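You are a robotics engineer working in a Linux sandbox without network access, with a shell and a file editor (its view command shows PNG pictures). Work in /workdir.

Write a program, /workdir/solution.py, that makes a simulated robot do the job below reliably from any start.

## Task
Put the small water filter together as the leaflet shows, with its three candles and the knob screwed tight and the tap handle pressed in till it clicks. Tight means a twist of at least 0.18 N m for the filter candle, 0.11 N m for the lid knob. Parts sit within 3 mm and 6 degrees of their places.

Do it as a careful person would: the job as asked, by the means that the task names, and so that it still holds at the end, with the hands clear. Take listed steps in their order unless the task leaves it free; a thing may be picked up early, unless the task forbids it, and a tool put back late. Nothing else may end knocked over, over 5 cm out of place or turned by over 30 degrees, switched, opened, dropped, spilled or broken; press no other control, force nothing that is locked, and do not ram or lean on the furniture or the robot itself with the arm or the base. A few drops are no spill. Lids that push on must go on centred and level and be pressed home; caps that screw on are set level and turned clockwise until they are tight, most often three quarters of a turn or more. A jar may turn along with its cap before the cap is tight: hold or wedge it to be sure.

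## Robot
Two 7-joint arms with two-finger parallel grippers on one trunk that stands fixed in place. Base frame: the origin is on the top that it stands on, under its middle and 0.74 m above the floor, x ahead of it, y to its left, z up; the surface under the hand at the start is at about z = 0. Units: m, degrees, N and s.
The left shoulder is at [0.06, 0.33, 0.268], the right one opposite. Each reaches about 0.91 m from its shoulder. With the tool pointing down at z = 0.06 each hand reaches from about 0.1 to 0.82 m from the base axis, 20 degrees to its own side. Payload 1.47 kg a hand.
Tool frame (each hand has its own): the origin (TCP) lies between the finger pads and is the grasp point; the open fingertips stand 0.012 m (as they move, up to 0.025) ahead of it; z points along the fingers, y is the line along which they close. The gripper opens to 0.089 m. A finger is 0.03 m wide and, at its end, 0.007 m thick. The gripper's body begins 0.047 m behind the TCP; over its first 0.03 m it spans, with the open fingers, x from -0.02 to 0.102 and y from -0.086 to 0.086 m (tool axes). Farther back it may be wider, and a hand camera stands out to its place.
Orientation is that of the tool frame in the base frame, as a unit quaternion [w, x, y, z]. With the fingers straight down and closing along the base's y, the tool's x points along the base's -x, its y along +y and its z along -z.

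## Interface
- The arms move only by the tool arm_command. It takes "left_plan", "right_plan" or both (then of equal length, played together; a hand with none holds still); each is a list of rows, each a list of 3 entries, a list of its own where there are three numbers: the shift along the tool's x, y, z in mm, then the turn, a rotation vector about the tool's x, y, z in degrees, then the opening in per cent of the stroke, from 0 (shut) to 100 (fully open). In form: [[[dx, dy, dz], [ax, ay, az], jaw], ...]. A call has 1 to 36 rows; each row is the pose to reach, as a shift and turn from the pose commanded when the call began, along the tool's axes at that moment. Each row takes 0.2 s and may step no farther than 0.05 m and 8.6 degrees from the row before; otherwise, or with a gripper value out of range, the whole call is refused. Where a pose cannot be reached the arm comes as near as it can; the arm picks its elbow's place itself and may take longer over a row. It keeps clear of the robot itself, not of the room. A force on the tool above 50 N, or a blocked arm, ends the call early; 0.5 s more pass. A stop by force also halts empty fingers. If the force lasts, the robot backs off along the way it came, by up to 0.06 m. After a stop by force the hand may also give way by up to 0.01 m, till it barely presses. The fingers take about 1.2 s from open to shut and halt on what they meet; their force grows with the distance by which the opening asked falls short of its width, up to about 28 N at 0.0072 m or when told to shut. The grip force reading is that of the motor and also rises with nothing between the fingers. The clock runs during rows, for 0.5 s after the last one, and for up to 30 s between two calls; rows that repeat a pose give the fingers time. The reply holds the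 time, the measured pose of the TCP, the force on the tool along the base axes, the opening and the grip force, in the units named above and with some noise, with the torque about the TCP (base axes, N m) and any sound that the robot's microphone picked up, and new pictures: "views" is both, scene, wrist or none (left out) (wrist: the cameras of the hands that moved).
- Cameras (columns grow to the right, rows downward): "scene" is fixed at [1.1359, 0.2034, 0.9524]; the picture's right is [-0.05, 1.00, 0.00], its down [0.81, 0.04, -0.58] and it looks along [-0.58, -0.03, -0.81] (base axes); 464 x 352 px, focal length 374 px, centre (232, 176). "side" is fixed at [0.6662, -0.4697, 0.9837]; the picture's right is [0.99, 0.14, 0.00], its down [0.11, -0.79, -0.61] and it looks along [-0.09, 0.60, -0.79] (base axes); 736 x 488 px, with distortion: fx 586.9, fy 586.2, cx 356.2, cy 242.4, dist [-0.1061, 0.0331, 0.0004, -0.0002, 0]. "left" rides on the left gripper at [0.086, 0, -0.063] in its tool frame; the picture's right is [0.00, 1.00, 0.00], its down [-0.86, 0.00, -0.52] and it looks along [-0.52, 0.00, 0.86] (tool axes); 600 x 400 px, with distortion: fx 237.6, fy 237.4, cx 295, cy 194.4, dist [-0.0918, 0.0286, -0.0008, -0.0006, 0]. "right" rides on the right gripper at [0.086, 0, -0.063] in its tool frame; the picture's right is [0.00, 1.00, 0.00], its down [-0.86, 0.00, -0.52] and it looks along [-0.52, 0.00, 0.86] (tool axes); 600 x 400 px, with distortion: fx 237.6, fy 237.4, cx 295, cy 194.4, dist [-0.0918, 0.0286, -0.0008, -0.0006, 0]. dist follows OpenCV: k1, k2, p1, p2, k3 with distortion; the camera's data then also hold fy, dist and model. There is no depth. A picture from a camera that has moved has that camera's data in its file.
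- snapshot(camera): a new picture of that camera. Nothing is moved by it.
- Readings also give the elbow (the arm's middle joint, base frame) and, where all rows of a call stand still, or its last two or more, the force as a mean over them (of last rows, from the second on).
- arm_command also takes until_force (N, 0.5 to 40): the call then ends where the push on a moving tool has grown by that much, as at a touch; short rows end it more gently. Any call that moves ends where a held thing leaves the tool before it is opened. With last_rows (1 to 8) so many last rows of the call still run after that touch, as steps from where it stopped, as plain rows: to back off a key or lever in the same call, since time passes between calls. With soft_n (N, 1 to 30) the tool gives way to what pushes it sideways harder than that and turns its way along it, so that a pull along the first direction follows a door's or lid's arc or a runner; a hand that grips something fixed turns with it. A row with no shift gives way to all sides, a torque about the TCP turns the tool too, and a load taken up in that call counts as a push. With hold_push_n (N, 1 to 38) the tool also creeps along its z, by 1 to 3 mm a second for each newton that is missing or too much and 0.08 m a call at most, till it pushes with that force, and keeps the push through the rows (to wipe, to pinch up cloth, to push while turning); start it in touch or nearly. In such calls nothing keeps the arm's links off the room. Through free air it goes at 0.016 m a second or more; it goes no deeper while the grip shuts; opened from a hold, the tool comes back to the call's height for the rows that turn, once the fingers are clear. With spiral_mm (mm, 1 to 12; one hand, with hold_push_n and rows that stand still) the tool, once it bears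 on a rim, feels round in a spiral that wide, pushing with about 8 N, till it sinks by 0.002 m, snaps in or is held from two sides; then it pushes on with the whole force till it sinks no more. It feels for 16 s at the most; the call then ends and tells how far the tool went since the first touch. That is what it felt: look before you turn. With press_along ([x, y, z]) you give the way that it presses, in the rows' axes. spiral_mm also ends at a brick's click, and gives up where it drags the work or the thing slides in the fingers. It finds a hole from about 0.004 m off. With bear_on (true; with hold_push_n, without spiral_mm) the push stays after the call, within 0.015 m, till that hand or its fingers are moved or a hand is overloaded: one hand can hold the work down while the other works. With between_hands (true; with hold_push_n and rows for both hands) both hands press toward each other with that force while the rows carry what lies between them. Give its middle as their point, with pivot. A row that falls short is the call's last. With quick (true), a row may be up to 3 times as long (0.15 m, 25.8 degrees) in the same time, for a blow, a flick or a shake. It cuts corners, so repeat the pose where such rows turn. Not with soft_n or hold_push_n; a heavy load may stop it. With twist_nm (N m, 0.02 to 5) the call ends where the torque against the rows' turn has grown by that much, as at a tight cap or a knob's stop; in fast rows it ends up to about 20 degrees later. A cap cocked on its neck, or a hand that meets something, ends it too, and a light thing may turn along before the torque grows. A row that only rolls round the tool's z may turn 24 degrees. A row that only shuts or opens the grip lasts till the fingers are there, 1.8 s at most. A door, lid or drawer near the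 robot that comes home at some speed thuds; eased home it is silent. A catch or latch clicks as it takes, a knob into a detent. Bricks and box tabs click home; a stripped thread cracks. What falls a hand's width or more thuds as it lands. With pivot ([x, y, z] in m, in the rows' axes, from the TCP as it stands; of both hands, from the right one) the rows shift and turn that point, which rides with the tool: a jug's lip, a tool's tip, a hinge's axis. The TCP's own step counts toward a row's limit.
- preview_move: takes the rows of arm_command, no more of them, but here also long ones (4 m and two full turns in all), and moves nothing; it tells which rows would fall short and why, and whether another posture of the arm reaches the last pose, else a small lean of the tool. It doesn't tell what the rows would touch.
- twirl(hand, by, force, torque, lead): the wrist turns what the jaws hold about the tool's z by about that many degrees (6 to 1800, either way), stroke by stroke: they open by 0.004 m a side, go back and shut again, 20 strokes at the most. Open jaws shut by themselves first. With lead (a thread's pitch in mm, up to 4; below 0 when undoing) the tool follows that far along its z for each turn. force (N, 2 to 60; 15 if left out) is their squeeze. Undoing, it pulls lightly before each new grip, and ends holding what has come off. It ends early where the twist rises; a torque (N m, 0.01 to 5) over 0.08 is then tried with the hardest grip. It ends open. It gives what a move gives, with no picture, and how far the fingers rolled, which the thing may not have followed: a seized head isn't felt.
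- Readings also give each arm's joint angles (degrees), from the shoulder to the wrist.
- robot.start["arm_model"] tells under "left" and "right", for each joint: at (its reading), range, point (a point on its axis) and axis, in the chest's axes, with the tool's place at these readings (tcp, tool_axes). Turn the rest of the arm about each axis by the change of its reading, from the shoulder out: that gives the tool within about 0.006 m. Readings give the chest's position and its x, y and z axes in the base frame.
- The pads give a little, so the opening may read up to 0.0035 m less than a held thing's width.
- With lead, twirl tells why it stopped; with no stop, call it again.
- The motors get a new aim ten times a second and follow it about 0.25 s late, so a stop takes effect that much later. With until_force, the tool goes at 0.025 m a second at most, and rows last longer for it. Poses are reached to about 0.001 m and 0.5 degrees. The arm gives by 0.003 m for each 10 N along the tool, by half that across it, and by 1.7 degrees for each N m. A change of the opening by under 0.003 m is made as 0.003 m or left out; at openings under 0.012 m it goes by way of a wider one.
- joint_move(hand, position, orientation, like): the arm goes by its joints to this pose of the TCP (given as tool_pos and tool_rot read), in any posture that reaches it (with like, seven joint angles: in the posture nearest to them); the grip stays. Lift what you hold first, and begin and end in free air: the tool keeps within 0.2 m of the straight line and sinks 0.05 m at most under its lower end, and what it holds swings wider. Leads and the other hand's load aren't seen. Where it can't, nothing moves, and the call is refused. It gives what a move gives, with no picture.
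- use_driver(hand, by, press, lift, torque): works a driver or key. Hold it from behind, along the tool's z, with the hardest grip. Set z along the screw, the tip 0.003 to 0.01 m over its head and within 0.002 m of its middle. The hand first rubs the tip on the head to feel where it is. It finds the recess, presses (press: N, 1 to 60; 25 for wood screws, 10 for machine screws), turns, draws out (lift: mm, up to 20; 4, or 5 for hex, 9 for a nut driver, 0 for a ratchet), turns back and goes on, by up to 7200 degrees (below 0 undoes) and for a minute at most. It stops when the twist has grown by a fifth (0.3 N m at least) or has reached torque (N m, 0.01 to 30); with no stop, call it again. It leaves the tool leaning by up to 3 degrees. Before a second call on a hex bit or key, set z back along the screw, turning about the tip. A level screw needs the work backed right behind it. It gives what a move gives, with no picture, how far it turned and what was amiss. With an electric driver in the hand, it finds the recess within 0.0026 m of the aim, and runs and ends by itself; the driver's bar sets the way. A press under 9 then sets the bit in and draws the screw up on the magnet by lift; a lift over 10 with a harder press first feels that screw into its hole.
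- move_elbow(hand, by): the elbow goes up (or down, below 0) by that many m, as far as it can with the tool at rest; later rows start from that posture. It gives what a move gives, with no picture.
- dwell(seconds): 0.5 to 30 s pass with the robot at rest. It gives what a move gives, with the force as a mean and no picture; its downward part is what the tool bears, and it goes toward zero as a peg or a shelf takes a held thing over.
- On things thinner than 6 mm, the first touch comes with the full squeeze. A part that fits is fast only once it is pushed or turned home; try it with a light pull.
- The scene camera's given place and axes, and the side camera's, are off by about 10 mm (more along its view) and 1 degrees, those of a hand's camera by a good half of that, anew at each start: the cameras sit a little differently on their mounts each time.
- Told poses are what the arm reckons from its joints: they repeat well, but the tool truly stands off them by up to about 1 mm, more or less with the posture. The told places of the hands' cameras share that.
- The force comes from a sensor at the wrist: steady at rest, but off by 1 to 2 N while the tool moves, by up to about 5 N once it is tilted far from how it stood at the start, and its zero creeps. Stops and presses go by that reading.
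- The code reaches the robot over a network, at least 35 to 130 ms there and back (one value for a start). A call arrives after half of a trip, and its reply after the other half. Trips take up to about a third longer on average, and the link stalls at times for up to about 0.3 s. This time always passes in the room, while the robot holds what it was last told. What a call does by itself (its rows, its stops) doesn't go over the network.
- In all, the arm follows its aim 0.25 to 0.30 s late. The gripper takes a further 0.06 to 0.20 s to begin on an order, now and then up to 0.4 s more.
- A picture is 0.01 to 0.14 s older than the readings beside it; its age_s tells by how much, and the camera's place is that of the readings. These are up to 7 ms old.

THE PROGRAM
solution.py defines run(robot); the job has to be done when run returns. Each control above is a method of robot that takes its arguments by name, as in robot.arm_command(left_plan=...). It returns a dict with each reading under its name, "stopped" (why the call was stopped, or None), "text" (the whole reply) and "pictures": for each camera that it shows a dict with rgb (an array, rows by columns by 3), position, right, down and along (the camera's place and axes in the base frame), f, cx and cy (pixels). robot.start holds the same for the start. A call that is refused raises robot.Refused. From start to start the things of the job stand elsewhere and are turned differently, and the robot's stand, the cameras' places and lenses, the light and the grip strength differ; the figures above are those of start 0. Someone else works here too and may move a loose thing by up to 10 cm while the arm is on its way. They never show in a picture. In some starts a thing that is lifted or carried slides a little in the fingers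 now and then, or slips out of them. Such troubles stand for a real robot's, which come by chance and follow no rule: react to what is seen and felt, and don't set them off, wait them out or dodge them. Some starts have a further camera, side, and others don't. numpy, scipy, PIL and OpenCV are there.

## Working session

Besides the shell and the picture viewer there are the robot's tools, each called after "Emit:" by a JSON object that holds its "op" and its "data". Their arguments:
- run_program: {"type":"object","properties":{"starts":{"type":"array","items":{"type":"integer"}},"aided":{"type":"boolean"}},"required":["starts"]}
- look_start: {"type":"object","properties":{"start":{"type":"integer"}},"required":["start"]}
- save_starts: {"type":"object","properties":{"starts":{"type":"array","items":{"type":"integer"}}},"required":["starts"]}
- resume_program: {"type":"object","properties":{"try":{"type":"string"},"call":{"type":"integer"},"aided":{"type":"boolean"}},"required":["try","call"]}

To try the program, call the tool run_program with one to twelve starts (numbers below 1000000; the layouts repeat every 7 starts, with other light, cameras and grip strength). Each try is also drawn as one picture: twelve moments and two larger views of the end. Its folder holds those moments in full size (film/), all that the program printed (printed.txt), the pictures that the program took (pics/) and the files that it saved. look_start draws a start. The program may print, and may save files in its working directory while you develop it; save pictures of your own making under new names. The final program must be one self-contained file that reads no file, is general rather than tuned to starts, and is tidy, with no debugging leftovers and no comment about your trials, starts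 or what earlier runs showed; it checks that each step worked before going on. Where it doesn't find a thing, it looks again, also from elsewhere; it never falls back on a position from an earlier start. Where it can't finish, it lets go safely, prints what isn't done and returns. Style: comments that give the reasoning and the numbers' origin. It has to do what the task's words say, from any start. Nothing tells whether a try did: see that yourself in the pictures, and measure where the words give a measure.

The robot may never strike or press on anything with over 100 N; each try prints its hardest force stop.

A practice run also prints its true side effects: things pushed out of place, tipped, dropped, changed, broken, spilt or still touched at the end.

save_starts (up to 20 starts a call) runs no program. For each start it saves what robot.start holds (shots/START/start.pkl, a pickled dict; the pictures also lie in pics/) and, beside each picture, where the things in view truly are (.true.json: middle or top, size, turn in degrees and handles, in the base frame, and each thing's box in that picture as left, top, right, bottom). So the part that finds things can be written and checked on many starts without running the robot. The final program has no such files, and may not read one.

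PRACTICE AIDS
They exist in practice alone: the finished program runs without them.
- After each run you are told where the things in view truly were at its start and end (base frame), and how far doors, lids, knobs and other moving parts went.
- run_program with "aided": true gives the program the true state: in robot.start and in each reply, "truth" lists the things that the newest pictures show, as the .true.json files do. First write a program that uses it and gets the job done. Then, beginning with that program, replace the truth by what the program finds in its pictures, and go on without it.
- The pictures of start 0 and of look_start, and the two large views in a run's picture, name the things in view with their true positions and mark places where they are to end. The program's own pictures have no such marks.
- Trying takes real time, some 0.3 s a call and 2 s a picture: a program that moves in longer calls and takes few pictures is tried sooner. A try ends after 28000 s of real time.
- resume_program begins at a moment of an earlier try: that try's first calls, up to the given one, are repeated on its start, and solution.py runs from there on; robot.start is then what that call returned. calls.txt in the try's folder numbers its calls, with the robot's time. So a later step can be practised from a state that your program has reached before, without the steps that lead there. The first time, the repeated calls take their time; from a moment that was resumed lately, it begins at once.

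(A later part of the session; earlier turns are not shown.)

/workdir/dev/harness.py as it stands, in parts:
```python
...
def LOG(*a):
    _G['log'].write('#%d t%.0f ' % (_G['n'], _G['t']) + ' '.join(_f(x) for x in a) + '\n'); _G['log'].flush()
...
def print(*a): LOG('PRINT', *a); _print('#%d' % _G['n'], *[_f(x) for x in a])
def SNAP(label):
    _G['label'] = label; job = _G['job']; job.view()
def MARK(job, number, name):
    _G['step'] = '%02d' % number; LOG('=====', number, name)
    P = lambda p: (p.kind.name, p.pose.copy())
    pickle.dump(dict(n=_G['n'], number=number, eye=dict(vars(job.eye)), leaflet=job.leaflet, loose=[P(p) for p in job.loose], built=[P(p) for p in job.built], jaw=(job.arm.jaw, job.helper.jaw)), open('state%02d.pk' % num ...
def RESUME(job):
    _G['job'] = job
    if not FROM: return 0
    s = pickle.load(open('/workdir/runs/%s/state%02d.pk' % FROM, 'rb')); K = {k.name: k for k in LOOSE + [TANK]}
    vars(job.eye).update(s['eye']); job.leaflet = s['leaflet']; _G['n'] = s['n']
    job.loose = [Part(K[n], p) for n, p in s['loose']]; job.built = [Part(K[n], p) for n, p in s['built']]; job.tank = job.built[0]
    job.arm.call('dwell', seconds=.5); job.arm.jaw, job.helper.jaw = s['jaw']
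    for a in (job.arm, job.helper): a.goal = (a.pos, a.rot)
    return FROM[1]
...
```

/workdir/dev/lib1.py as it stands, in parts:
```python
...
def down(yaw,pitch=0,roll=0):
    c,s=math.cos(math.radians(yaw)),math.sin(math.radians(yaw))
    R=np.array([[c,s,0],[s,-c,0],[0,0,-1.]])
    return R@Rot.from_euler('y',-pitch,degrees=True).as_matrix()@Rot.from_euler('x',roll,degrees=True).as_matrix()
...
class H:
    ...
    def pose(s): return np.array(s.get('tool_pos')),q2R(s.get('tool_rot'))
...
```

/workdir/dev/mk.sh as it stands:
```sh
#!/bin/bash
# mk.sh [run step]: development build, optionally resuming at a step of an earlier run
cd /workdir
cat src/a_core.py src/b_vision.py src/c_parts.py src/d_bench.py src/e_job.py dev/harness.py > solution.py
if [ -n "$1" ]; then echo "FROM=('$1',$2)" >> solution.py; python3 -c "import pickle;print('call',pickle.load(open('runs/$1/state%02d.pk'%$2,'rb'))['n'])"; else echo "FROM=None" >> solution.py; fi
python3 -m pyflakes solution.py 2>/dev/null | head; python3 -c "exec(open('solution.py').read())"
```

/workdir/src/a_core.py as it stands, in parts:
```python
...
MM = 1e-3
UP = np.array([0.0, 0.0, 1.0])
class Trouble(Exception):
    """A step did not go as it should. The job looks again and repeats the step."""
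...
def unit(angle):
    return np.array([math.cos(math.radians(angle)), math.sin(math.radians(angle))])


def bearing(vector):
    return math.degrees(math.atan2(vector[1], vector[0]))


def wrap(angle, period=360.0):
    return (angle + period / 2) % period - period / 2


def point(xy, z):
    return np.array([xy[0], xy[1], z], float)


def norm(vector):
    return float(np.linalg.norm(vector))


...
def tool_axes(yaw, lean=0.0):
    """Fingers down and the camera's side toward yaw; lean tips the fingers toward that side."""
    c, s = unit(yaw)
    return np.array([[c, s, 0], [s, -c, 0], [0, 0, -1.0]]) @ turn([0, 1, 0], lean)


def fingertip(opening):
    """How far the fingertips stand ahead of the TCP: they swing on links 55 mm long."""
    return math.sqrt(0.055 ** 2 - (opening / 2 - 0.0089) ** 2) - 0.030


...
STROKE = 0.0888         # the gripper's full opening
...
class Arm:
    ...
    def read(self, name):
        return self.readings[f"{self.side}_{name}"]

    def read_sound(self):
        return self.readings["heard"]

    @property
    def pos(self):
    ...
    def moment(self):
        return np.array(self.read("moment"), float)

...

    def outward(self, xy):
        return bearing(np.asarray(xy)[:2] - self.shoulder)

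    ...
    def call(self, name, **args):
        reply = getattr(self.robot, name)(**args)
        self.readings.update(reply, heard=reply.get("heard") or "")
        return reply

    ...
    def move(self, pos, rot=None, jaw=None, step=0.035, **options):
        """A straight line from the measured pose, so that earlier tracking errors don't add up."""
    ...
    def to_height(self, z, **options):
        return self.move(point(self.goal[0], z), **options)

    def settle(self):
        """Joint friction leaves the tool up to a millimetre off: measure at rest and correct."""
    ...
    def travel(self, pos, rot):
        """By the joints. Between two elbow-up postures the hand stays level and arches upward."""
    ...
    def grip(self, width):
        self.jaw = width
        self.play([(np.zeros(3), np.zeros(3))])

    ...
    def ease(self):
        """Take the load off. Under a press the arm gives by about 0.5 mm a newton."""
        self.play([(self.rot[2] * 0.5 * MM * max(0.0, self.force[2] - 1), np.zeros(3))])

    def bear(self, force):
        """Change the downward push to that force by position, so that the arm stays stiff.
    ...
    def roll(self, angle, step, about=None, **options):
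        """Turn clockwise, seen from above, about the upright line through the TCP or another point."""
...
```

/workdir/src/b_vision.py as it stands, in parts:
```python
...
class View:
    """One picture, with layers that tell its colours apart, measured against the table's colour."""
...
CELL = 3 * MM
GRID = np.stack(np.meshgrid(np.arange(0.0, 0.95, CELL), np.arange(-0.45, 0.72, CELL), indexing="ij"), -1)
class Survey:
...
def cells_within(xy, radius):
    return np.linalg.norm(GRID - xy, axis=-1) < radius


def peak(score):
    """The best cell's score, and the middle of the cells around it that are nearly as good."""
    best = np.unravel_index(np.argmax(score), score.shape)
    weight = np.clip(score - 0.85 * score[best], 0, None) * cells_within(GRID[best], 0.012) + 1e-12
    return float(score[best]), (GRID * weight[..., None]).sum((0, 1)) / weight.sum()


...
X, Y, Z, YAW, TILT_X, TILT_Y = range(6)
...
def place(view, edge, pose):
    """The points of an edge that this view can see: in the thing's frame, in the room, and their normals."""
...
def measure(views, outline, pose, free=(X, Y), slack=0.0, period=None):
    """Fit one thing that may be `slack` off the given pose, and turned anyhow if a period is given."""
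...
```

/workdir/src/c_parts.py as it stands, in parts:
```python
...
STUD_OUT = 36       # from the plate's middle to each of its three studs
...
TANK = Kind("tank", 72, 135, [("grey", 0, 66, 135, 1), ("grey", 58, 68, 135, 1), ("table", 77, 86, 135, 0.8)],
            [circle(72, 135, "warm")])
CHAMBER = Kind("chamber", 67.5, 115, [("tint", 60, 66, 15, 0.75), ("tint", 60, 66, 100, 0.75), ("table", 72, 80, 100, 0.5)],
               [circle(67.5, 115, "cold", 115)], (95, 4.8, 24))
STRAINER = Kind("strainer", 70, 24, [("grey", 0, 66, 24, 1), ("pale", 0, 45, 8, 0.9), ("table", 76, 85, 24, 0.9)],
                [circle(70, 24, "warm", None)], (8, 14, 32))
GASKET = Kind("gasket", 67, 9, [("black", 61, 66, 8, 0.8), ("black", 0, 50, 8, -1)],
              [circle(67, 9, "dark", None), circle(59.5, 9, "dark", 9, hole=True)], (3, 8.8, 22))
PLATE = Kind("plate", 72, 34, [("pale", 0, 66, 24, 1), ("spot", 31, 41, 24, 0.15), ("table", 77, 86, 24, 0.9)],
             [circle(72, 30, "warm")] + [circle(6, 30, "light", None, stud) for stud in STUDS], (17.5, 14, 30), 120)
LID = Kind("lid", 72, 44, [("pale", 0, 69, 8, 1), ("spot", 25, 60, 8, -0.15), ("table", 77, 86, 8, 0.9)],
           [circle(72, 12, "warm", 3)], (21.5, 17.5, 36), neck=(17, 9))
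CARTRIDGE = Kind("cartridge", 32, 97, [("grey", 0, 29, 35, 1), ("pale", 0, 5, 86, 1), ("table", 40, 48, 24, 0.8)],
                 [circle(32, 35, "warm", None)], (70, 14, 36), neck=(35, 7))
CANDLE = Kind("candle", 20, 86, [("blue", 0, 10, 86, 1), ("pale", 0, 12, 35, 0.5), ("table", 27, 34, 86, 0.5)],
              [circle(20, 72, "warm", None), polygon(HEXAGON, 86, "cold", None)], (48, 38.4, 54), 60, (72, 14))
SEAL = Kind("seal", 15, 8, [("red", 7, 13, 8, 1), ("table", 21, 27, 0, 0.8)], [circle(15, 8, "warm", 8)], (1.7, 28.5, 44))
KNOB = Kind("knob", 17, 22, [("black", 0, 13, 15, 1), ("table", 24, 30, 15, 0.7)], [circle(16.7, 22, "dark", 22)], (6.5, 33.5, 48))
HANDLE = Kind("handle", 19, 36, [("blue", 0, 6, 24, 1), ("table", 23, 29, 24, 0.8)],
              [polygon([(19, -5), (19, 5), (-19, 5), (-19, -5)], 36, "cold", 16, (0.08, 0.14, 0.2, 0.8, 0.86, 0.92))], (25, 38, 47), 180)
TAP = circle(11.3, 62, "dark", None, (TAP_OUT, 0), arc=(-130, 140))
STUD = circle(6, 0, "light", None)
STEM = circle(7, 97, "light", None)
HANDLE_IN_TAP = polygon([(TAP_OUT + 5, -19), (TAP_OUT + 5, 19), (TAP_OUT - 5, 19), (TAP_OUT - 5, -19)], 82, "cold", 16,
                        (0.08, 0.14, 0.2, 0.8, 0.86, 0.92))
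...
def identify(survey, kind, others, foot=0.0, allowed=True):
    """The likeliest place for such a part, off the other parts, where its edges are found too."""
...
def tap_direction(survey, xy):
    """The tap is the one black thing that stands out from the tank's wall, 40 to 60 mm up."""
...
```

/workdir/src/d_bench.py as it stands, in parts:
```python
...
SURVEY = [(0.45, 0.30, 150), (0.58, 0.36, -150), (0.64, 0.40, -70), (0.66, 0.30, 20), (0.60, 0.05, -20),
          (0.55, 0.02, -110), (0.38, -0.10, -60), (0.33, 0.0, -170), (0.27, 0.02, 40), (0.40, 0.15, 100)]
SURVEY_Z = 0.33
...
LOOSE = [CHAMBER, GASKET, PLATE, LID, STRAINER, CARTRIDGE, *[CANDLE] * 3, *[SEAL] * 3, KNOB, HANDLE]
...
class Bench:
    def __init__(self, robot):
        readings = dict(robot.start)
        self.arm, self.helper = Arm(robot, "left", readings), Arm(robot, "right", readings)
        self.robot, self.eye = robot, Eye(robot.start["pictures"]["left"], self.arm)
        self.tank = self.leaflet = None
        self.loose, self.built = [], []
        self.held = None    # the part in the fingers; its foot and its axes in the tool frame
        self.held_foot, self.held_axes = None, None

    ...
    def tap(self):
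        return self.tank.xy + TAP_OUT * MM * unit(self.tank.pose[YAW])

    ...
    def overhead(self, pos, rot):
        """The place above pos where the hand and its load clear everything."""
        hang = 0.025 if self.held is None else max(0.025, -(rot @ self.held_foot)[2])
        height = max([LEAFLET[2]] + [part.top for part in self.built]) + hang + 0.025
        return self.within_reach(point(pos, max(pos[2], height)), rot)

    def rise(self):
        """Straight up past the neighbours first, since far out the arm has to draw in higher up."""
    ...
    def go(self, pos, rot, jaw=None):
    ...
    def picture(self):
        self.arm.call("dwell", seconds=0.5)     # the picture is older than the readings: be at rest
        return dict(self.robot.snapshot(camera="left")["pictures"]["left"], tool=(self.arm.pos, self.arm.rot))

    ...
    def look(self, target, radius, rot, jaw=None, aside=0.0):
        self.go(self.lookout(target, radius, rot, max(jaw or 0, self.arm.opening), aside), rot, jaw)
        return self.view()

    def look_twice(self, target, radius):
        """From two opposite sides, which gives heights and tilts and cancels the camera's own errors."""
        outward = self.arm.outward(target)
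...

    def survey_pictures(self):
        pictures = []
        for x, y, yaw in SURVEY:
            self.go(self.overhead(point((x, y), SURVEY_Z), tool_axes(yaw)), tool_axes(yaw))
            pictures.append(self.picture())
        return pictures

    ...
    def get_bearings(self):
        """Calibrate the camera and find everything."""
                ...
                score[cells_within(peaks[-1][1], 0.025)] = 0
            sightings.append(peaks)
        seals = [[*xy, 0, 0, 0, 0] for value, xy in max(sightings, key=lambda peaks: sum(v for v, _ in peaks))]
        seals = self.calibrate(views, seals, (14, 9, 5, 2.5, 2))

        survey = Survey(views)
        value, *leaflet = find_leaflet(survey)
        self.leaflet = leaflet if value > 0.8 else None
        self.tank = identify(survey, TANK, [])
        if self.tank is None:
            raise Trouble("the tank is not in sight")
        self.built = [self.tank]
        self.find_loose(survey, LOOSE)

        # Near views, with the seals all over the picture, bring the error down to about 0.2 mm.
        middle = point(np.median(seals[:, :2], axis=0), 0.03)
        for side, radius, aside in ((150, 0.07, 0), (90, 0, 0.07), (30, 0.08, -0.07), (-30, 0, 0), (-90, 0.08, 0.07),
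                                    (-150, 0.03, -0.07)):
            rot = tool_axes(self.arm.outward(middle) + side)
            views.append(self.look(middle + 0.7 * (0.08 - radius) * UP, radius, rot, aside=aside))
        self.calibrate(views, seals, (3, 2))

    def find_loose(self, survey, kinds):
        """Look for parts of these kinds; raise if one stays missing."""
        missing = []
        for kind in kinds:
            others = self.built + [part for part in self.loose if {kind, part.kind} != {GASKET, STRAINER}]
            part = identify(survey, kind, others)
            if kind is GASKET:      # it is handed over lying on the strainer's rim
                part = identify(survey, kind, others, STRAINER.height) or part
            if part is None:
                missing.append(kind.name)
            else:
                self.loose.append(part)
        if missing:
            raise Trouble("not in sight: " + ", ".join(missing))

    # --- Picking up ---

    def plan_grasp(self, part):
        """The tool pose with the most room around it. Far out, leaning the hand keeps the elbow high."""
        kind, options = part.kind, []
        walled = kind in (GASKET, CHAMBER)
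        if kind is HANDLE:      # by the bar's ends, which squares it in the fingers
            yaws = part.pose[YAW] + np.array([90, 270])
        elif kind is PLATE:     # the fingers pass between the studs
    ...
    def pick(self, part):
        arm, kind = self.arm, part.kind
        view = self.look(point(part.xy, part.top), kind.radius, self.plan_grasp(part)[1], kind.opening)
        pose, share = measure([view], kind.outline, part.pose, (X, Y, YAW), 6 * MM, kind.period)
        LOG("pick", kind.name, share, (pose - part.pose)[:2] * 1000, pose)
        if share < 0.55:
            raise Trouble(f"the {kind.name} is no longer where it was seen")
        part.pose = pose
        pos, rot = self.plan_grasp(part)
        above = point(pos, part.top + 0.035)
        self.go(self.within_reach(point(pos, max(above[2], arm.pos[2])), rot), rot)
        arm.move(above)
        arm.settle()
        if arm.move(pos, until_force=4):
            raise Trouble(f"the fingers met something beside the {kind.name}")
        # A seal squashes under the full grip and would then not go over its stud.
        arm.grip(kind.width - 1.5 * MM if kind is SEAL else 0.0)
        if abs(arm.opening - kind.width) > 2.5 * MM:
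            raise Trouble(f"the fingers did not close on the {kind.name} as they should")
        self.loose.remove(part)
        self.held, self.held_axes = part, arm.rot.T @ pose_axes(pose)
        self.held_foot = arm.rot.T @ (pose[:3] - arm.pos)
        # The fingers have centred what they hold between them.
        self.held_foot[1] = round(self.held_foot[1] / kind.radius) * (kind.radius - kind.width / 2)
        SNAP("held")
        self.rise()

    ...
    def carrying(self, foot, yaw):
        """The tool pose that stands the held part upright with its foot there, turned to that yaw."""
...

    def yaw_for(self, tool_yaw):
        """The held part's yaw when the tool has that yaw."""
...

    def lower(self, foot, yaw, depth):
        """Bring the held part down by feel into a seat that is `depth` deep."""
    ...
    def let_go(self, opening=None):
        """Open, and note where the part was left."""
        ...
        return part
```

```bash
cd /workdir; cat > src/e_job.py <<'E'


# ---------------------------------------------------------------------------------------------
# The job, in the leaflet's order. Each part is placed, then fastened or checked.
# ---------------------------------------------------------------------------------------------

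# The height of each part's foot in the finished filter.
SEAT = {HANDLE: 0.046, CARTRIDGE: 0.024, PLATE: 0.127, SEAL: 0.139, CANDLE: 0.147, GASKET: 0.139,
        CHAMBER: 0.148, STRAINER: 0.243, LID: 0.259, KNOB: 0.290}
STUD_TOP = 0.157
PITCH = 1.75 * MM
PARKED = point((0.30, -0.45), 0.35)


class Thread:
    """start: the foot's height where the thread takes. tip, width: where the fingers turn the part.
    torque: what it is tightened to."""

    def __init__(self, start, tip, width, torque):
        self.start, self.tip, self.width, self.torque = start * MM, tip * MM, width * MM, torque


THREADS = {CANDLE: Thread(152, 74, 24.2, 0.30), KNOB: Thread(294.5, 6.5, 33.5, 0.24)}


class Job(Bench):
    def __init__(self, robot):
        super().__init__(robot)
        self.placed = None      # the part that is on the filter but not yet fastened or checked
        self.turned = 0.0       # how far it has been screwed on

    def parts(self, kind):
        return [part for part in self.built if part.kind is kind]

    def fetch(self, kind):
        self.pick(min((part for part in self.loose if part.kind is kind), key=lambda part: norm(part.xy - self.tank.xy)))

    def install(self, opening=None, z=None):
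        self.placed = self.let_go(opening)
        self.placed.pose[Z] = z or SEAT[self.placed.kind]
        self.built.append(self.placed)

    def take_off(self, part, why):
        """The part lies badly on the filter: it counts as loose again, to be picked up from there."""
        self.built.remove(part)
        self.loose.append(part)
        self.placed = None
        raise Trouble(f"the {part.kind.name} {why}")

    def check(self, name, views, outline, pose, free, slack=4 * MM, period=None, least=0.5):
        found, share = measure(views, outline, pose, free, slack, period)
        LOG("check", name, round(share, 2), (found - pose)[:3] * 1000, found[3:])
        if share < least:
            raise Trouble(f"the {name} is not seen where it should be")
        return found

    def check_seated(self, part):
        """Measure a wide round part from two sides: it must lie level, at its height, over the one below."""
        kind, below = part.kind, [other for other in self.built[:-1] if other.kind.radius > 0.06][-1]
        views = self.look_twice(point(part.xy, part.top), kind.radius)
        part.pose = self.check(kind.name, views, kind.outline, part.pose, (X, Y, Z, YAW, TILT_X, TILT_Y))
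        LOG("seated", (part.xy - below.xy) * 1000, (part.pose[Z] - SEAT[kind]) * 1000)
        if abs(part.pose[Z] - SEAT[kind]) > 2.5 * MM or norm(part.pose[TILT_X:]) > 2:
            self.take_off(part, "is not down in its seat")
        part.pose[[Z, TILT_X, TILT_Y]] = SEAT[kind], 0, 0

    def start(self):
        self.helper.to_height(max(0.38, self.helper.pos[2]))
        self.helper.travel(PARKED, tool_axes(-30))
        self.arm.to_height(max(0.35, self.arm.pos[2]))
        self.get_bearings()

    # --- The tap handle ---

    def measure_tank(self):
        tank = self.tank
        views = [self.look(point(tank.xy, tank.top), TANK.radius, tool_axes(tank.pose[YAW] + side)) for side in (-60, 60)]
        outline = TANK.outline + [HANDLE_IN_TAP if self.parts(HANDLE) else TAP]
        tank.pose = self.check("tank", views, outline, tank.pose, (X, Y, YAW), 6 * MM)

    def place_handle(self):
        self.measure_tank()
        along = self.tank.pose[YAW]
        view = self.look(point(self.tap, 0.062), 0.012, tool_axes(along))
        bore = self.check("tap", [view], [TAP], self.tank.pose, (X, Y))[:2] + self.tap - self.tank.xy
        self.fetch(HANDLE)
        self.sounds.clear()
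        # It slides in freely until a millimetre short of home.
        self.lower(point(bore, SEAT[HANDLE] + MM), self.yaw_for(along), 0.015)
        self.install()
        self.arm.to_height(0.2)

    def click_handle(self, handle):
        """The tank tips over at about 12 N on the tap, so the left hand holds its far rim down."""
        arm, helper, along = self.arm, self.helper, self.tank.pose[YAW]
        rim = self.tank.xy - 0.0705 * unit(along)
        yaw = min(along + np.array([120, 180, 240]), key=lambda yaw: abs(wrap(yaw - arm.outward(rim))))
        self.go(point(rim, self.tank.top + fingertip(0) + 0.012), tool_axes(yaw), 0.0)
        if not arm.to_height(self.tank.top + fingertip(0) - 0.006, until_force=4):
            raise Trouble("the tank's rim was not felt")
        beside = point(handle.xy + 0.1 * unit(along), 0.3)
        try:
            helper.travel(beside, tool_axes(along))
            helper.move(point(handle.xy, handle.top + 0.1), jaw=0.0)
            helper.to_height(handle.top + fingertip(0) + 0.02)
            helper.settle()
            if not helper.to_height(handle.top + fingertip(0) - 0.006, until_force=4):
                raise Trouble("the tap handle was not felt")
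            arm.bear(14)    # only now, because a stop at a touch slackens both arms
            arm.bear(18)
            for force in (8, 14, 20, 25, 30, 34, 38, 41, 43):
                helper.bear(force)
                LOG("press", helper.pos * 1000, helper.force, arm.read("tool_pos"), arm.force, self.sounds)
                if any(word in sound for sound in self.sounds for word in ("snap", "click")):
                    break
            else:
                raise Trouble("the tap handle did not click")
        finally:
            helper.ease()
            helper.move(point(helper.pos, 0.2))
            helper.move(beside)
            helper.travel(PARKED, tool_axes(-30))
            arm.ease()
            arm.to_height(0.2)

    # --- The cartridge and the plate ---

    def place_cartridge(self):
        self.measure_tank()
        self.fetch(CARTRIDGE)
        self.lower(point(self.tank.xy, SEAT[CARTRIDGE]), self.yaw_for(self.tank.pose[YAW]), 0.011)
        self.install(0.03)
        self.arm.to_height(0.2)

    def check_cartridge(self, part):
        """Its socket is 3.5 mm too wide, so it does not centre itself. Only its stem shows well."""
        views = self.look_twice(point(part.xy, self.tank.top), TANK.radius)
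        self.tank.pose = self.check("tank", views, TANK.outline, self.tank.pose, (X, Y))
        part.pose = self.check("cartridge", views, [STEM], part.pose, (X, Y, Z), least=0)
        LOG("seated", (part.xy - self.tank.xy) * 1000, (part.pose[Z] - SEAT[CARTRIDGE]) * 1000)

    def place_plate(self):
        self.measure_tank()
        self.fetch(PLATE)
        # One stud lies opposite the tap. Each candle will drag the plate about a degree clockwise.
        wanted = self.yaw_for(self.tank.pose[YAW])
        self.lower(point(self.tank.xy, SEAT[PLATE]), wanted + wrap(self.tank.pose[YAW] + 182 - wanted, 120), 0.008)
        self.install()

    # --- The seals ---

    def find_stud(self, index):
        """Measure the plate again, and one of its studs from straight above. Returns its place and the tool's yaw."""
        plate, = self.parts(PLATE)
        direction = plate.pose[YAW] + 120 * index
        xy = plate.xy + STUD_OUT * MM * unit(direction)
        yaw = self.arm.outward(xy) + np.clip(wrap(direction - self.arm.outward(xy)), -150, 150)
        view = self.look(point(xy, STUD_TOP), 0.035, tool_axes(yaw))
        plate.pose = self.check("plate", [view], [PLATE.outline[0], PLATE.outline[1 + index]], plate.pose, (X, Y, YAW))
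        xy = plate.xy + STUD_OUT * MM * unit(plate.pose[YAW] + 120 * index)
        return self.check("stud", [view], [STUD], [*xy, STUD_TOP, 0, 0, 0], (X, Y), 0)[:2], yaw

    def place_seal(self):
        arm = self.arm
        xy, yaw = self.find_stud(len(self.parts(SEAL)))
        self.fetch(SEAL)
        pos, rot = self.carrying(point(xy, STUD_TOP), self.yaw_for(yaw))
        self.go(pos + 0.012 * UP, rot)
        arm.settle()
        SNAP("over")
        stopped = arm.move(pos - 0.004 * UP, until_force=4)
        LOG("seal", (arm.pos - pos) * 1000, stopped)
        self.install(z=STUD_TOP)
        self.placed.pose[:2] = xy

    def push_seal(self, seal):
        """The fingertips straddle the stud and push the seal down it."""
        arm, gap = self.arm, 0.016
        home = SEAT[SEAL] + SEAL.height + fingertip(gap)
        self.go(point(seal.xy, STUD_TOP + 0.045), tool_axes(arm.yaw))
        arm.grip(gap)
        arm.settle()
        arm.to_height(home - 0.005, until_force=6)
        LOG("seal touched", (arm.pos - point(seal.xy, home)) * 1000)
        for force in (10, 16, 22, 22, 26, 26, 30):
            arm.bear(force)
            LOG("seal pushed", (arm.pos - point(seal.xy, home)) * 1000, arm.force)
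            if force > 20 and arm.pos[2] < home + 1.5 * MM:
                break
        arm.ease()
        short = arm.pos[2] - home
        arm.grip(gap + 0.006)
        arm.to_height(0.22)
        seal.pose[Z] = SEAT[SEAL] + max(0.0, short)
        if short > 2 * MM:
            SNAP("jam")
            self.take_off(seal, "did not go down its stud")

    # --- The candles and the knob ---

    def start_thread(self, xy, depth):
        """Set the held part on its stud and give it a sixth of a turn, so that it stays there."""
        arm, thread = self.arm, THREADS[self.held.kind]
        self.lower(point(xy, thread.start), self.yaw_for(arm.outward(xy) + 30), depth)
        try:
            arm.bear(6)
            arm.roll(60, 6, arm.pos + arm.rot @ self.held_foot)
            LOG("started", arm.pos * 1000, arm.force, arm.moment)
            arm.ease()
        finally:
            self.install(self.held.kind.width + 0.008, thread.start)
            self.turned = 60

    def place_candle(self):
        xy, _ = self.find_stud(len(self.parts(CANDLE)))
        self.fetch(CANDLE)
        self.start_thread(xy, 0.005)

    def place_knob(self):
        self.fetch(KNOB)
        self.start_thread(self.parts(LID)[0].xy, 0.009)

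    def screw(self, part):
        """Turn it home stroke by stroke. The hand presses down meanwhile, and so holds what lies
        below by friction: 25 N hold well over 0.5 N m."""
        arm, kind, thread = self.arm, part.kind, THREADS[part.kind]
        wide, outward = thread.width + 0.013, arm.outward(part.xy)
        view = self.look(point(part.xy, part.top), kind.radius, tool_axes(outward + 130))
        part.pose = self.check(kind.name, [view], kind.outline[-1:], part.pose, (X, Y, YAW), period=kind.period)
        while self.turned < 1600:
            # The fingers come down on the flats of the candle's hexagon.
            yaw = outward + 130 + wrap(part.pose[YAW] + 30 - outward - 130, 60)
            pos = point(part.xy, thread.start - PITCH * self.turned / 360 + thread.tip + fingertip(thread.width))
            if arm.pos[2] > pos[2] + 0.01:
                self.go(pos + 0.03 * UP, tool_axes(yaw), wide)
            else:
                arm.roll(wrap(arm.yaw - outward) - (yaw - outward), 22)
            if arm.move(pos, tool_axes(yaw), until_force=4):
                raise Trouble(f"the fingers met the {kind.name}'s top")
            arm.grip(0.0)
            LOG("regrip", self.turned, arm.opening, arm.pos * 1000, arm.force, arm.moment)
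            try:
                tight = self.stroke(thread)
            finally:
                self.turned += (yaw - arm.yaw + 10) % 360 - 10
                part.pose[YAW] = arm.yaw - 30
                arm.ease()
                arm.grip(wide)
            if tight:
                LOG("tight", self.turned)
                part.pose[Z] = SEAT[kind]
                return self.check_screwed(part)
        raise Trouble(f"the {kind.name} does not get tight")

    def stroke(self, thread):
        """Both threads seat after three turns. Fast rows would run into the seat and kick the plate round."""
        arm = self.arm
        if abs(arm.opening - thread.width) > 2.5 * MM:
            raise Trouble("the fingers did not close on the part to be turned")
        slack = arm.moment[2]
        arm.bear(14)
        if self.turned < 960:
            seated = arm.roll(min(240, 1020 - self.turned), 16, twist_nm=0.12)
        else:
            arm.bear(22)
            seated = arm.roll(90, 2.5, twist_nm=0.08) or arm.roll(90, 2.5, twist_nm=0.08)
        LOG("stroke", seated, arm.pos * 1000, arm.force, arm.moment)
        if not seated:
            return False
        for force in (15, 24, 26):
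            arm.bear(force)
        for _ in range(min(20, int(arm.roll_left / 2))):
            arm.roll(2, 2)
            LOG("tighten", arm.yaw, arm.force, arm.moment)
            if arm.moment[2] - slack > thread.torque:
                return True
        return False

    def check_screwed(self, part):
        """A cocked thread gets tight too, but with the part standing high: feel its top."""
        arm, top = self.arm, part.top + fingertip(0)
        arm.move(point(part.xy, top + 0.012))
        arm.grip(0.0)
        arm.to_height(top - 0.004, until_force=4)
        LOG("top", (arm.pos[2] - top) * 1000)
        high = arm.pos[2] - top
        arm.to_height(top + 0.03)
        if abs(high) > 2.5 * MM:
            raise Trouble(f"the {part.kind.name} is tight but not at its height")

    def square_plate(self):
        """Measure how far the candles have dragged the plate round, and turn it back by one of them."""
        arm, (plate,), (handle,), candles = self.arm, self.parts(PLATE), self.parts(HANDLE), self.parts(CANDLE)
        view = self.look(point(handle.xy, handle.top), HANDLE.radius, tool_axes(self.tank.pose[YAW]))
        handle.pose = self.check("tap handle", [view], HANDLE.outline, handle.pose, (X, Y, YAW), 6 * MM)
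        for _ in range(4):
            views = self.look_twice(point(plate.xy, candles[0].top), 0.05)
            for candle in candles:
                candle.pose = self.check("candle", views, CANDLE.outline[-1:], candle.pose, (X, Y, YAW), 6 * MM, 60)
            plate.pose[:2] = np.mean([candle.xy for candle in candles], axis=0)
            self.tank.pose[:2], self.tank.pose[YAW] = plate.xy, bearing(handle.xy - plate.xy)
            off = np.mean([wrap(bearing(candle.xy - plate.xy) - self.tank.pose[YAW] - 180, 120) for candle in candles])
            plate.pose[YAW] += wrap(self.tank.pose[YAW] + 180 + off - plate.pose[YAW], 120)
            LOG("plate off", off)
            if abs(off) < 3:
                return
            candle, thread = candles[0], THREADS[CANDLE]
            yaw = arm.outward(candle.xy) + wrap(candle.pose[YAW] + 30 - arm.outward(candle.xy), 60)
            pos = point(candle.xy, SEAT[CANDLE] + thread.tip + fingertip(thread.width))
            self.go(pos + 0.03 * UP, tool_axes(yaw), thread.width + 0.013)
            arm.settle()
            arm.move(pos, until_force=4)
            arm.grip(0.0)
            arm.roll(off, 1, point(plate.xy, pos[2]))
            arm.grip(thread.width + 0.013)
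        raise Trouble("the plate does not turn back to its place")

    # --- The gasket, the chamber, the strainer and the lid ---

    def place_gasket(self):
        """The fingers go down between two candles until the gripper's body is just over their tops."""
        arm, (plate,) = self.arm, self.parts(PLATE)
        views = self.look_twice(point(plate.xy, STUD_TOP + 0.02), PLATE.radius)
        plate.pose = self.check("plate", views, PLATE.outline[:1], plate.pose, (X, Y))
        self.fetch(GASKET)
        side = 90 * np.sign(self.held_foot[1])
        yaw = min((plate.pose[YAW] + 60 + 120 * k - side for k in range(3)),
                  key=lambda yaw: abs(wrap(yaw - arm.outward(plate.xy))))
        pos, rot = self.carrying(point(plate.xy, STUD_TOP), self.yaw_for(yaw))
        self.go(pos + 0.015 * UP, rot)
        arm.settle()
        SNAP("over")
        arm.move(pos - 0.01 * UP, until_force=3)
        LOG("gasket", (arm.pos - pos) * 1000)
        self.install(0.018)

    def check_gasket(self, gasket):
        plate, = self.parts(PLATE)
        views = self.look_twice(point(plate.xy, STUD_TOP + 0.02), PLATE.radius)
        plate.pose = self.check("plate", views, PLATE.outline[:1], plate.pose, (X, Y))
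        self.check("gasket", views, GASKET.outline[1:], gasket.pose, (X, Y, Z, TILT_X, TILT_Y), least=0)

    def place_on(self, kind, below, depth):
        self.fetch(kind)
        self.lower(point(self.parts(below)[0].xy, SEAT[kind]), self.yaw_for(self.tank.pose[YAW] + 60), depth)
        self.install()

    # --- The whole ---

    def steps(self):
        def fitting(place, finish):
            def step():
                if self.placed is None:
                    place()
                finish(self.placed)
                self.placed = None
            return step

        return [("the first look round", self.start),
                ("the tap handle", fitting(self.place_handle, self.click_handle)),
                ("the cartridge", fitting(self.place_cartridge, self.check_cartridge)),
                ("the candle plate", fitting(self.place_plate, self.check_seated)),
                *[(f"seal {k}", fitting(self.place_seal, self.push_seal)) for k in (1, 2, 3)],
                *[(f"candle {k}", fitting(self.place_candle, self.screw)) for k in (1, 2, 3)],
                ("the plate's turn", self.square_plate),
                ("the gasket", fitting(self.place_gasket, self.check_gasket)),
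                ("the chamber", fitting(lambda: self.place_on(CHAMBER, PLATE, 0.009), self.check_seated)),
                ("the strainer", fitting(lambda: self.place_on(STRAINER, CHAMBER, 0.02), self.check_seated)),
                ("the lid", fitting(lambda: self.place_on(LID, STRAINER, 0.009), self.check_seated)),
                ("the knob", fitting(self.place_knob, self.screw))]

    def recover(self):
        SNAP("trouble")
        self.free_hand()
        if self.tank is not None:
            self.look_round([kind for kind in LOOSE])


def run(robot):
    job = Job(robot)
    first = RESUME(job)
    steps = job.steps()
    for number, (name, step) in enumerate(steps):
        if number < first:
            continue
        MARK(job, number, name)
        for attempt in range(4):
            try:
                if attempt:
                    job.recover()
                step()
                break
            except (Trouble, robot.Refused) as trouble:
                print(f"{name}: {trouble}")
        else:
            print("Not done:", ", ".join(name for name, _ in steps[number:]))
            break
    job.free_hand()
    SNAP("end")
E
python3 - <<'E'
def sub(f,a,b,n=1):
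    s=open(f).read(); assert s.count(a)>=1,(f,a); open(f,'w').write(s.replace(a,b) if n==0 else s.replace(a,b,n))
f='/workdir/src/a_core.py'
sub(f,'''    def read_sound(self):
        return self.readings["heard"]

''','')
sub(f,'''        self.readings.update(reply, heard=reply.get("heard") or "")
''','''        self.readings.update(reply)
        if reply.get("heard"):
            self.readings["sounds"].append(reply["heard"])
''')
f='/workdir/src/d_bench.py'
sub(f,'''        readings = dict(robot.start)
''','''        self.sounds = []
        readings = dict(robot.start, sounds=self.sounds)
''')
sub(f,'''        self.tank = identify(survey, TANK, [])
        if self.tank is None:
            raise Trouble("the tank is not in sight")
        self.built = [self.tank]
        self.find_loose(survey, LOOSE)
''','''        tank = identify(survey, TANK, [])
        if tank is None:
            raise Trouble("the tank is not in sight")
        tank.pose[YAW] = tap_direction(survey, tank.xy)
        self.tank, self.built, self.loose = tank, [tank], []
        self.find_loose(survey)
''')
s=open(f).read(); i=s.index('    def find_loose'); j=s.index('    # --- Picking up')
s=s[:i]+'''    def find_loose(self, survey):
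        """Find the parts that are not on the filter; raise if one stays missing."""
        self.loose = [part for part in self.loose if norm(part.xy - self.tank.xy) < TANK.radius]
        kinds, missing = list(LOOSE), []
        for part in self.built[1:] + self.loose:
            kinds.remove(part.kind)
        for kind in kinds:
            others = self.built + [part for part in self.loose if {kind, part.kind} != {GASKET, STRAINER}]
            part = identify(survey, kind, others)
            if kind is GASKET:      # it is handed over lying on the strainer's rim
                part = identify(survey, kind, others, STRAINER.height) or part
            if part is None:
                missing.append(kind.name)
            else:
                self.loose.append(part)
        self.tabletop |= survey.share("table", 0, 0.01, 0) > 0.7
        for part in self.loose:
            self.tabletop |= cells_within(part.xy, part.kind.radius + 0.02)
        if missing:
            raise Trouble("not in sight: " + ", ".join(missing))

    def look_round(self, kinds):
        self.find_loose(Survey([View(picture, self.eye) for picture in self.survey_pictures()]))

'''+s[j:]
s=s.replace('''        self.loose, self.built = [], []
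''','''        self.loose, self.built = [], []
        self.tabletop = np.zeros(GRID.shape[:2], bool)
''')
s+='''
    def free_spot(self, radius):
        """The roomiest place on the table that is easy to reach."""
        room = ndimage.distance_transform_edt(ndimage.binary_closing(self.tabletop, iterations=6)) * CELL
        for part in self.loose + self.built:
            room = np.minimum(room, np.linalg.norm(GRID - part.xy, axis=-1) - part.kind.radius - 0.3 * part.top)
        room = np.minimum(room, np.linalg.norm(GRID - self.tap, axis=-1) - 0.045)
        reach = np.linalg.norm(GRID - self.arm.shoulder, axis=-1)
        room = np.minimum(room, 0.12) - 0.1 * abs(reach - 0.52)
        room[(reach < 0.4) | (reach > 0.66) | (GRID[..., 0] < 0.25)] = 0
        value, xy = peak(room)
        if value < radius:
            raise Trouble("there is no room on the table")
        return xy

    def free_hand(self):
        """Leave the hand empty and high up. A part still held is set down on the table."""
        arm = self.arm
        arm.call("dwell", seconds=0.5)
        arm.goal = (arm.pos, tool_axes(arm.yaw) if abs(arm.rot[2, 2]) > 0.995 else arm.rot)
        if self.held is not None and arm.opening > max(self.held.kind.width - 2.5 * MM, arm.jaw + 0.3 * MM):
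            self.rise()
            xy = self.free_spot(self.held.kind.radius)
            pos, rot = self.carrying(point(xy, 0), self.yaw_for(arm.outward(xy)))
            self.go(pos + 0.025 * UP, rot)
            arm.move(pos - 0.005 * UP, until_force=3)
            self.loose.append(self.let_go())
        elif self.held is None and arm.read("grasp_force") > 1.5:
            arm.grip(min(STROKE, arm.opening + 0.01))
        self.held = None
        self.rise()
'''
open(f,'w').write(s)
f='/workdir/dev/harness.py'
sub(f,"leaflet=job.leaflet, loose","leaflet=job.leaflet, tabletop=np.packbits(job.tabletop), loose")
sub(f,"job.leaflet = s['leaflet'];","job.leaflet = s['leaflet']; job.tabletop = np.unpackbits(s['tabletop'])[:job.tabletop.size].reshape(job.tabletop.shape) > 0;")
E
grep -n "g[0-9.]* F" runs/027_start5/moves.txt | sed -n '176,182p' | cut -c1-150; dev/mk.sh
```

```text
176:#212 t313.4 arm_command l  [597.8 110.4  96.2] o44.5 g0.1 F[0.3, -0.1, 0.5] M[0.01, 0.04, 0.0] j7 -19.2  
177:#213 t314.4 arm_command l  [598.6 109.5  43.5] o44.5 g0.0 F[0.5, 0.0, 0.6] M[-0.01, 0.07, -0.01] j7 -19.2  
178:#214 t315.7 dwell l  [597.8 110.2  42.8] o43.9 g0.1 F[0.4, 0.1, 0.4] M[-0.03, 0.06, -0.01] j7 -19.2  
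179:#215 t317.0 arm_command l {'until_force': 4} [598.4 109.8  25.9] o43.9 g0.0 F[0.8, -0.2, 0.0] M[0.03, 0.12, -0.01] j7 -20.2  
180:#216 t318.3 arm_command l  [598.4 110.   25.9] o28.4 g2.6 F[0.8, 0.2, 0.3] M[-0.03, 0.11, -0.01] j7 -20.2  
181:#217 t319.4 dwell l  [598.4 110.   25.9] o28.4 g2.6 F[0.7, 0.1, 0.5] M[-0.01, 0.09, -0.01] j7 -20.2  
182:#219 t322.2 arm_command l  [596.2 108.7 316.7] o28.4 g2.7 F[0.3, 0.1, 0.3] M[-0.01, 0.05, -0.01] j7 -18.0  
```

```bash
cd /workdir; python3 - <<'E'
def sub(f,a,b,n=1):
    s=open(f).read(); assert s.count(a)>=1,(f,a); open(f,'w').write(s.replace(a,b) if n==0 else s.replace(a,b,n))
f='/workdir/src/d_bench.py'
sub(f,'''        if abs(arm.opening - kind.width) > 2.5 * MM:
''','''        if not arm.holds(kind.width):
''')
sub(f,'''arm.opening > max(self.held.kind.width - 2.5 * MM, arm.jaw + 0.3 * MM)''','arm.holds(self.held.kind.width)')
sub(f,'''        pictures = []
        for x, y, yaw in SURVEY:
            self.go(self.overhead(point((x, y), SURVEY_Z), tool_axes(yaw)), tool_axes(yaw))
            pictures.append(self.picture())
''','''        """Each round after the first looks from somewhat different places."""
        pictures, shift = [], 0.025 * (self.rounds > 0) * unit(137 * self.rounds)
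        for x, y, yaw in SURVEY:
            rot = tool_axes(yaw + 400 * shift[0])
            self.go(self.overhead(point(shift + (x, y), SURVEY_Z), rot), rot)
            pictures.append(self.picture())
        self.rounds += 1
''')
sub(f,'''        self.loose, self.built = [], []
''','''        self.loose, self.built, self.rounds = [], [], 0
''')
sub(f,'def look_round(self, kinds)','def look_round(self)')
sub('/workdir/src/e_job.py','self.look_round([kind for kind in LOOSE])','self.look_round()')
sub('/workdir/src/e_job.py','if abs(arm.opening - thread.width) > 2.5 * MM:','if not arm.holds(thread.width):')
sub('/workdir/src/a_core.py','''    def outward(self''','''    def holds(self, width):
        """Whether the fingers have stopped on something that wide. The pads give a little."""
        return abs(self.opening - width) < 2.5 * MM and self.opening > self.jaw + 0.6 * MM

    def outward(self''')
E
dev/mk.sh
```

```text
(no output)
```

Emit:
{"op": "run_program", "data": {"starts": [1,6,7,9], "aided": true}}

```text
start 1: the program ran to its end; ended at 1139 s after 830 calls; force stops 0; side effects: none; picture: runs/028_start1/film.png
truly, at the start (base frame, m): small filter tank middle [0.424, 0.05, 0.068], turned 65.0 degrees; mineral cartridge middle [0.633, 0.467, 0.049], turned 148.0 degrees; candle plate middle [0.619, 0.286, 0.017], turned 135.0 degrees; candle seal middle [0.648, -0.002, 0.004], turned 18.0 degrees; candle seal middle [0.584, 0.133, 0.004], turned -44.0 degrees; candle seal middle [0.604, 0.065, 0.004], turned 164.0 degrees; large gasket middle [0.137, 0.055, 0.029], turned -43.0 degrees; upper chamber middle [0.296, -0.12, 0.058], turned -11.0 degrees; strainer middle [0.137, 0.055, 0.012], turned -43.0 degrees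; small filter lid middle [0.729, 0.157, 0.022], turned -135.0 degrees; tap handle middle [0.508, 0.162, 0.018], turned -30.0 degrees; filter candle middle [0.759, 0.415, 0.043], turned 119.0 degrees; filter candle middle [0.712, 0.356, 0.043], turned 112.0 degrees; filter candle middle [0.455, 0.23, 0.043], turned -42.0 degrees; lid knob middle [0.562, 0.202, 0.011], turned -45.0 degrees; water filter leaflet middle [0.405, 0.482, 0.133], turned 46.0 degrees
truly, at the end (base frame, m): small filter tank middle [0.424, 0.05, 0.068], turned 65.0 degrees; mineral cartridge middle [0.399, 0.063, 0.073], turned 113.0 degrees; candle plate middle [0.397, 0.063, 0.144], turned 62.0 degrees; candle seal middle [0.398, 0.028, 0.143], turned -40.0 degrees; candle seal middle [0.427, 0.083, 0.143], turned 9.0 degrees; candle seal middle [0.364, 0.079, 0.143], turned -1.0 degrees; large gasket middle [0.397, 0.064, 0.144], turned 21.0 degrees; upper chamber middle [0.398, 0.062, 0.206], turned 93.0 degrees; strainer middle [0.398, 0.062, 0.255], turned 61.0 degrees; small filter lid middle [0.397, 0.063, 0.281], turned -92.0 degrees; tap handle middle [0.505, 0.012, 0.064], turned -113.0 degrees; filter candle middle [0.399, 0.027, 0.19], turned 93.0 degrees; filter candle middle [0.365, 0.08, 0.19], turned 96.0 degrees; filter candle middle [0.428, 0.082, 0.19], turned -41.0 degrees; lid knob middle [0.397, 0.063, 0.301], turned -46.0 degrees
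end at 830 1138.8 real 1917

start 6: the program ran to its end; ended at 1177 s after 873 calls; force stops 1, the hardest at 50 N; side effects: none; picture: runs/028_start6/film.png
truly, at the start (base frame, m): small filter tank middle [0.396, 0.016, 0.068], turned 70.0 degrees; mineral cartridge middle [0.551, 0.414, 0.049], turned 148.0 degrees; candle plate middle [0.583, 0.251, 0.017], turned 135.0 degrees; candle seal middle [0.602, -0.034, 0.004], turned 20.0 degrees; candle seal middle [0.532, 0.097, 0.004], turned -82.0 degrees; candle seal middle [0.658, 0.006, 0.004], turned 130.0 degrees; large gasket middle [0.147, 0.087, 0.029], turned -43.0 degrees; upper chamber middle [0.235, -0.134, 0.058], turned -45.0 degrees; strainer middle [0.147, 0.087, 0.012], turned -43.0 degrees; small filter lid middle [0.696, 0.125, 0.022], turned -131.0 degrees; tap handle middle [0.475, 0.136, 0.018], turned -49.0 degrees; filter candle middle [0.688, 0.428, 0.043], turned 139.0 degrees; filter candle middle [0.632, 0.362, 0.043], turned 127.0 degrees; filter candle middle [0.449, 0.208, 0.043], turned -35.0 degrees; lid knob middle [0.527, 0.166, 0.011], turned -45.0 degrees; water filter leaflet middle [0.371, 0.51, 0.133], turned 57.0 degrees
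truly, at the end (base frame, m): small filter tank middle [0.397, 0.015, 0.068], turned 69.0 degrees; mineral cartridge middle [0.369, 0.025, 0.073], turned 118.0 degrees; candle plate middle [0.369, 0.025, 0.144], turned 68.0 degrees; candle seal middle [0.335, 0.039, 0.143], turned -137.0 degrees; candle seal middle [0.397, 0.048, 0.143], turned -4.0 degrees; candle seal middle [0.373, -0.01, 0.143], turned 78.0 degrees; large gasket middle [0.369, 0.027, 0.144], turned 23.0 degrees; upper chamber middle [0.369, 0.025, 0.206], turned 54.0 degrees; strainer middle [0.147, 0.087, 0.012], turned -43.0 degrees; small filter lid middle [0.696, 0.125, 0.022], turned -131.0 degrees; tap handle middle [0.48, -0.017, 0.064], turned -110.0 degrees; filter candle middle [0.374, -0.01, 0.19], turned 111.0 degrees; filter candle middle [0.336, 0.039, 0.19], turned 103.0 degrees; filter candle middle [0.397, 0.048, 0.19], turned -32.0 degrees; lid knob middle [0.527, 0.166, 0.011], turned -45.0 degrees
#533 candle 2: stopped in row 23 (left hand): the force on the tool passed its limit at 50 N (the readings are from after the stop)
#753 the chamber: the chamber is not seen where it should be
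#792 the chamber: the chamber is not seen where it should be
#831 the chamber: the chamber is not seen where it should be
#870 the chamber: the chamber is not seen where it should be
#870 Not done: the chamber, the strainer, the lid, the knob
end at 873 1176.9 real 1672

start 7: the program ran to its end; ended at 1387 s after 1015 calls; force stops 0; side effects: none; picture: runs/028_start7/film.png
truly, at the start (base frame, m): small filter tank middle [0.443, 0.085, 0.068], turned 53.0 degrees; mineral cartridge middle [0.588, 0.43, 0.049], turned 140.0 degrees; candle plate middle [0.619, 0.286, 0.017], turned 135.0 degrees; candle seal middle [0.594, -0.023, 0.004], turned 19.0 degrees; candle seal middle [0.598, 0.112, 0.004], turned -60.0 degrees; candle seal middle [0.654, 0.0, 0.004], turned 139.0 degrees; large gasket middle [0.177, 0.011, 0.029], turned -53.0 degrees; upper chamber middle [0.35, -0.079, 0.058], turned -53.0 degrees; strainer middle [0.177, 0.011, 0.012], turned -53.0 degrees; small filter lid middle [0.756, 0.162, 0.022], turned -137.0 degrees; tap handle middle [0.514, 0.242, 0.018], turned -60.0 degrees; filter candle middle [0.633, 0.504, 0.043], turned 162.0 degrees; filter candle middle [0.686, 0.452, 0.043], turned 159.0 degrees; filter candle middle [0.45, 0.276, 0.043], turned -55.0 degrees; lid knob middle [0.562, 0.202, 0.011], turned -45.0 degrees; water filter leaflet middle [0.4, 0.522, 0.133], turned 55.0 degrees
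truly, at the end (base frame, m): small filter tank middle [0.444, 0.085, 0.068], turned 54.0 degrees; mineral cartridge middle [0.421, 0.102, 0.073], turned 82.0 degrees; candle plate middle [0.421, 0.101, 0.144], turned 52.0 degrees; candle seal middle [0.392, 0.124, 0.143], turned 121.0 degrees; candle seal middle [0.454, 0.115, 0.143], turned 21.0 degrees; candle seal middle [0.415, 0.066, 0.143], turned 81.0 degrees; large gasket middle [0.421, 0.102, 0.144], turned 26.0 degrees; upper chamber middle [0.421, 0.101, 0.206], turned 32.0 degrees; strainer middle [0.421, 0.101, 0.255], turned 40.0 degrees; small filter lid middle [0.421, 0.102, 0.281], turned -103.0 degrees; tap handle middle [0.517, 0.032, 0.064], turned -127.0 degrees; filter candle middle [0.415, 0.066, 0.19], turned 132.0 degrees; filter candle middle [0.392, 0.124, 0.19], turned 155.0 degrees; filter candle middle [0.454, 0.115, 0.19], turned -48.0 degrees; lid knob middle [0.421, 0.102, 0.301], turned -18.0 degrees
#159 the tap handle: the handle does not go into its seat
#286 the cartridge: stopped in row 5 (left hand): the held thing left the tool
end at 1015 1386.7 real 2203

start 9: the program ran to its end; ended at 424 s after 267 calls; force stops 0; side effects: none; picture: runs/028_start9/film.png
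truly, at the start (base frame, m): small filter tank middle [0.418, 0.039, 0.068], turned 50.0 degrees; mineral cartridge middle [0.671, 0.512, 0.049], turned 157.0 degrees; candle plate middle [0.619, 0.286, 0.017], turned 135.0 degrees; candle seal middle [0.667, 0.045, 0.004], turned 41.0 degrees; candle seal middle [0.602, -0.013, 0.004], turned -25.0 degrees; candle seal middle [0.612, 0.095, 0.004], turned 125.0 degrees; large gasket middle [0.163, 0.091, 0.029], turned -18.0 degrees; upper chamber middle [0.274, -0.117, 0.058], turned -38.0 degrees; strainer middle [0.163, 0.091, 0.012], turned -18.0 degrees; small filter lid middle [0.748, 0.156, 0.022], turned -136.0 degrees; tap handle middle [0.492, 0.141, 0.018], turned -34.0 degrees; filter candle middle [0.756, 0.392, 0.043], turned 128.0 degrees; filter candle middle [0.606, 0.437, 0.043], turned 122.0 degrees; filter candle middle [0.466, 0.204, 0.043], turned -74.0 degrees; lid knob middle [0.562, 0.202, 0.011], turned -45.0 degrees; water filter leaflet middle [0.383, 0.479, 0.133], turned 51.0 degrees
truly, at the end (base frame, m): small filter tank middle [0.418, 0.04, 0.068], turned 50.0 degrees; mineral cartridge middle [0.671, 0.512, 0.049], turned 157.0 degrees; candle plate middle [0.619, 0.286, 0.017], turned 135.0 degrees; candle seal middle [0.667, 0.045, 0.004], turned 41.0 degrees; candle seal middle [0.602, -0.013, 0.004], turned -25.0 degrees; candle seal middle [0.612, 0.095, 0.004], turned 125.0 degrees; large gasket middle [0.163, 0.091, 0.029], turned -18.0 degrees; upper chamber middle [0.274, -0.117, 0.058], turned -38.0 degrees; strainer middle [0.163, 0.091, 0.012], turned -18.0 degrees; small filter lid middle [0.748, 0.156, 0.022], turned -136.0 degrees; tap handle middle [0.492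, 0.141, 0.018], turned -34.0 degrees; filter candle middle [0.756, 0.392, 0.043], turned 128.0 degrees; filter candle middle [0.606, 0.437, 0.043], turned 122.0 degrees; filter candle middle [0.466, 0.204, 0.043], turned -74.0 degrees; lid knob middle [0.562, 0.202, 0.011], turned -45.0 degrees; water filter leaflet middle [0.383, 0.479, 0.133], turned 51.0 degrees
#86 the tap handle: the fingers met something beside the handle
#145 the tap handle: the fingers met something beside the handle
#204 the tap handle: the fingers met something beside the handle
#263 the tap handle: the fingers met something beside the handle
#263 Not done: the tap handle, the cartridge, the candle plate, seal 1, seal 2, seal 3, candle 1, candle 2, candle 3, the plate's turn, the gasket, the chamber, the 
end at 267 423.5 real 416
```

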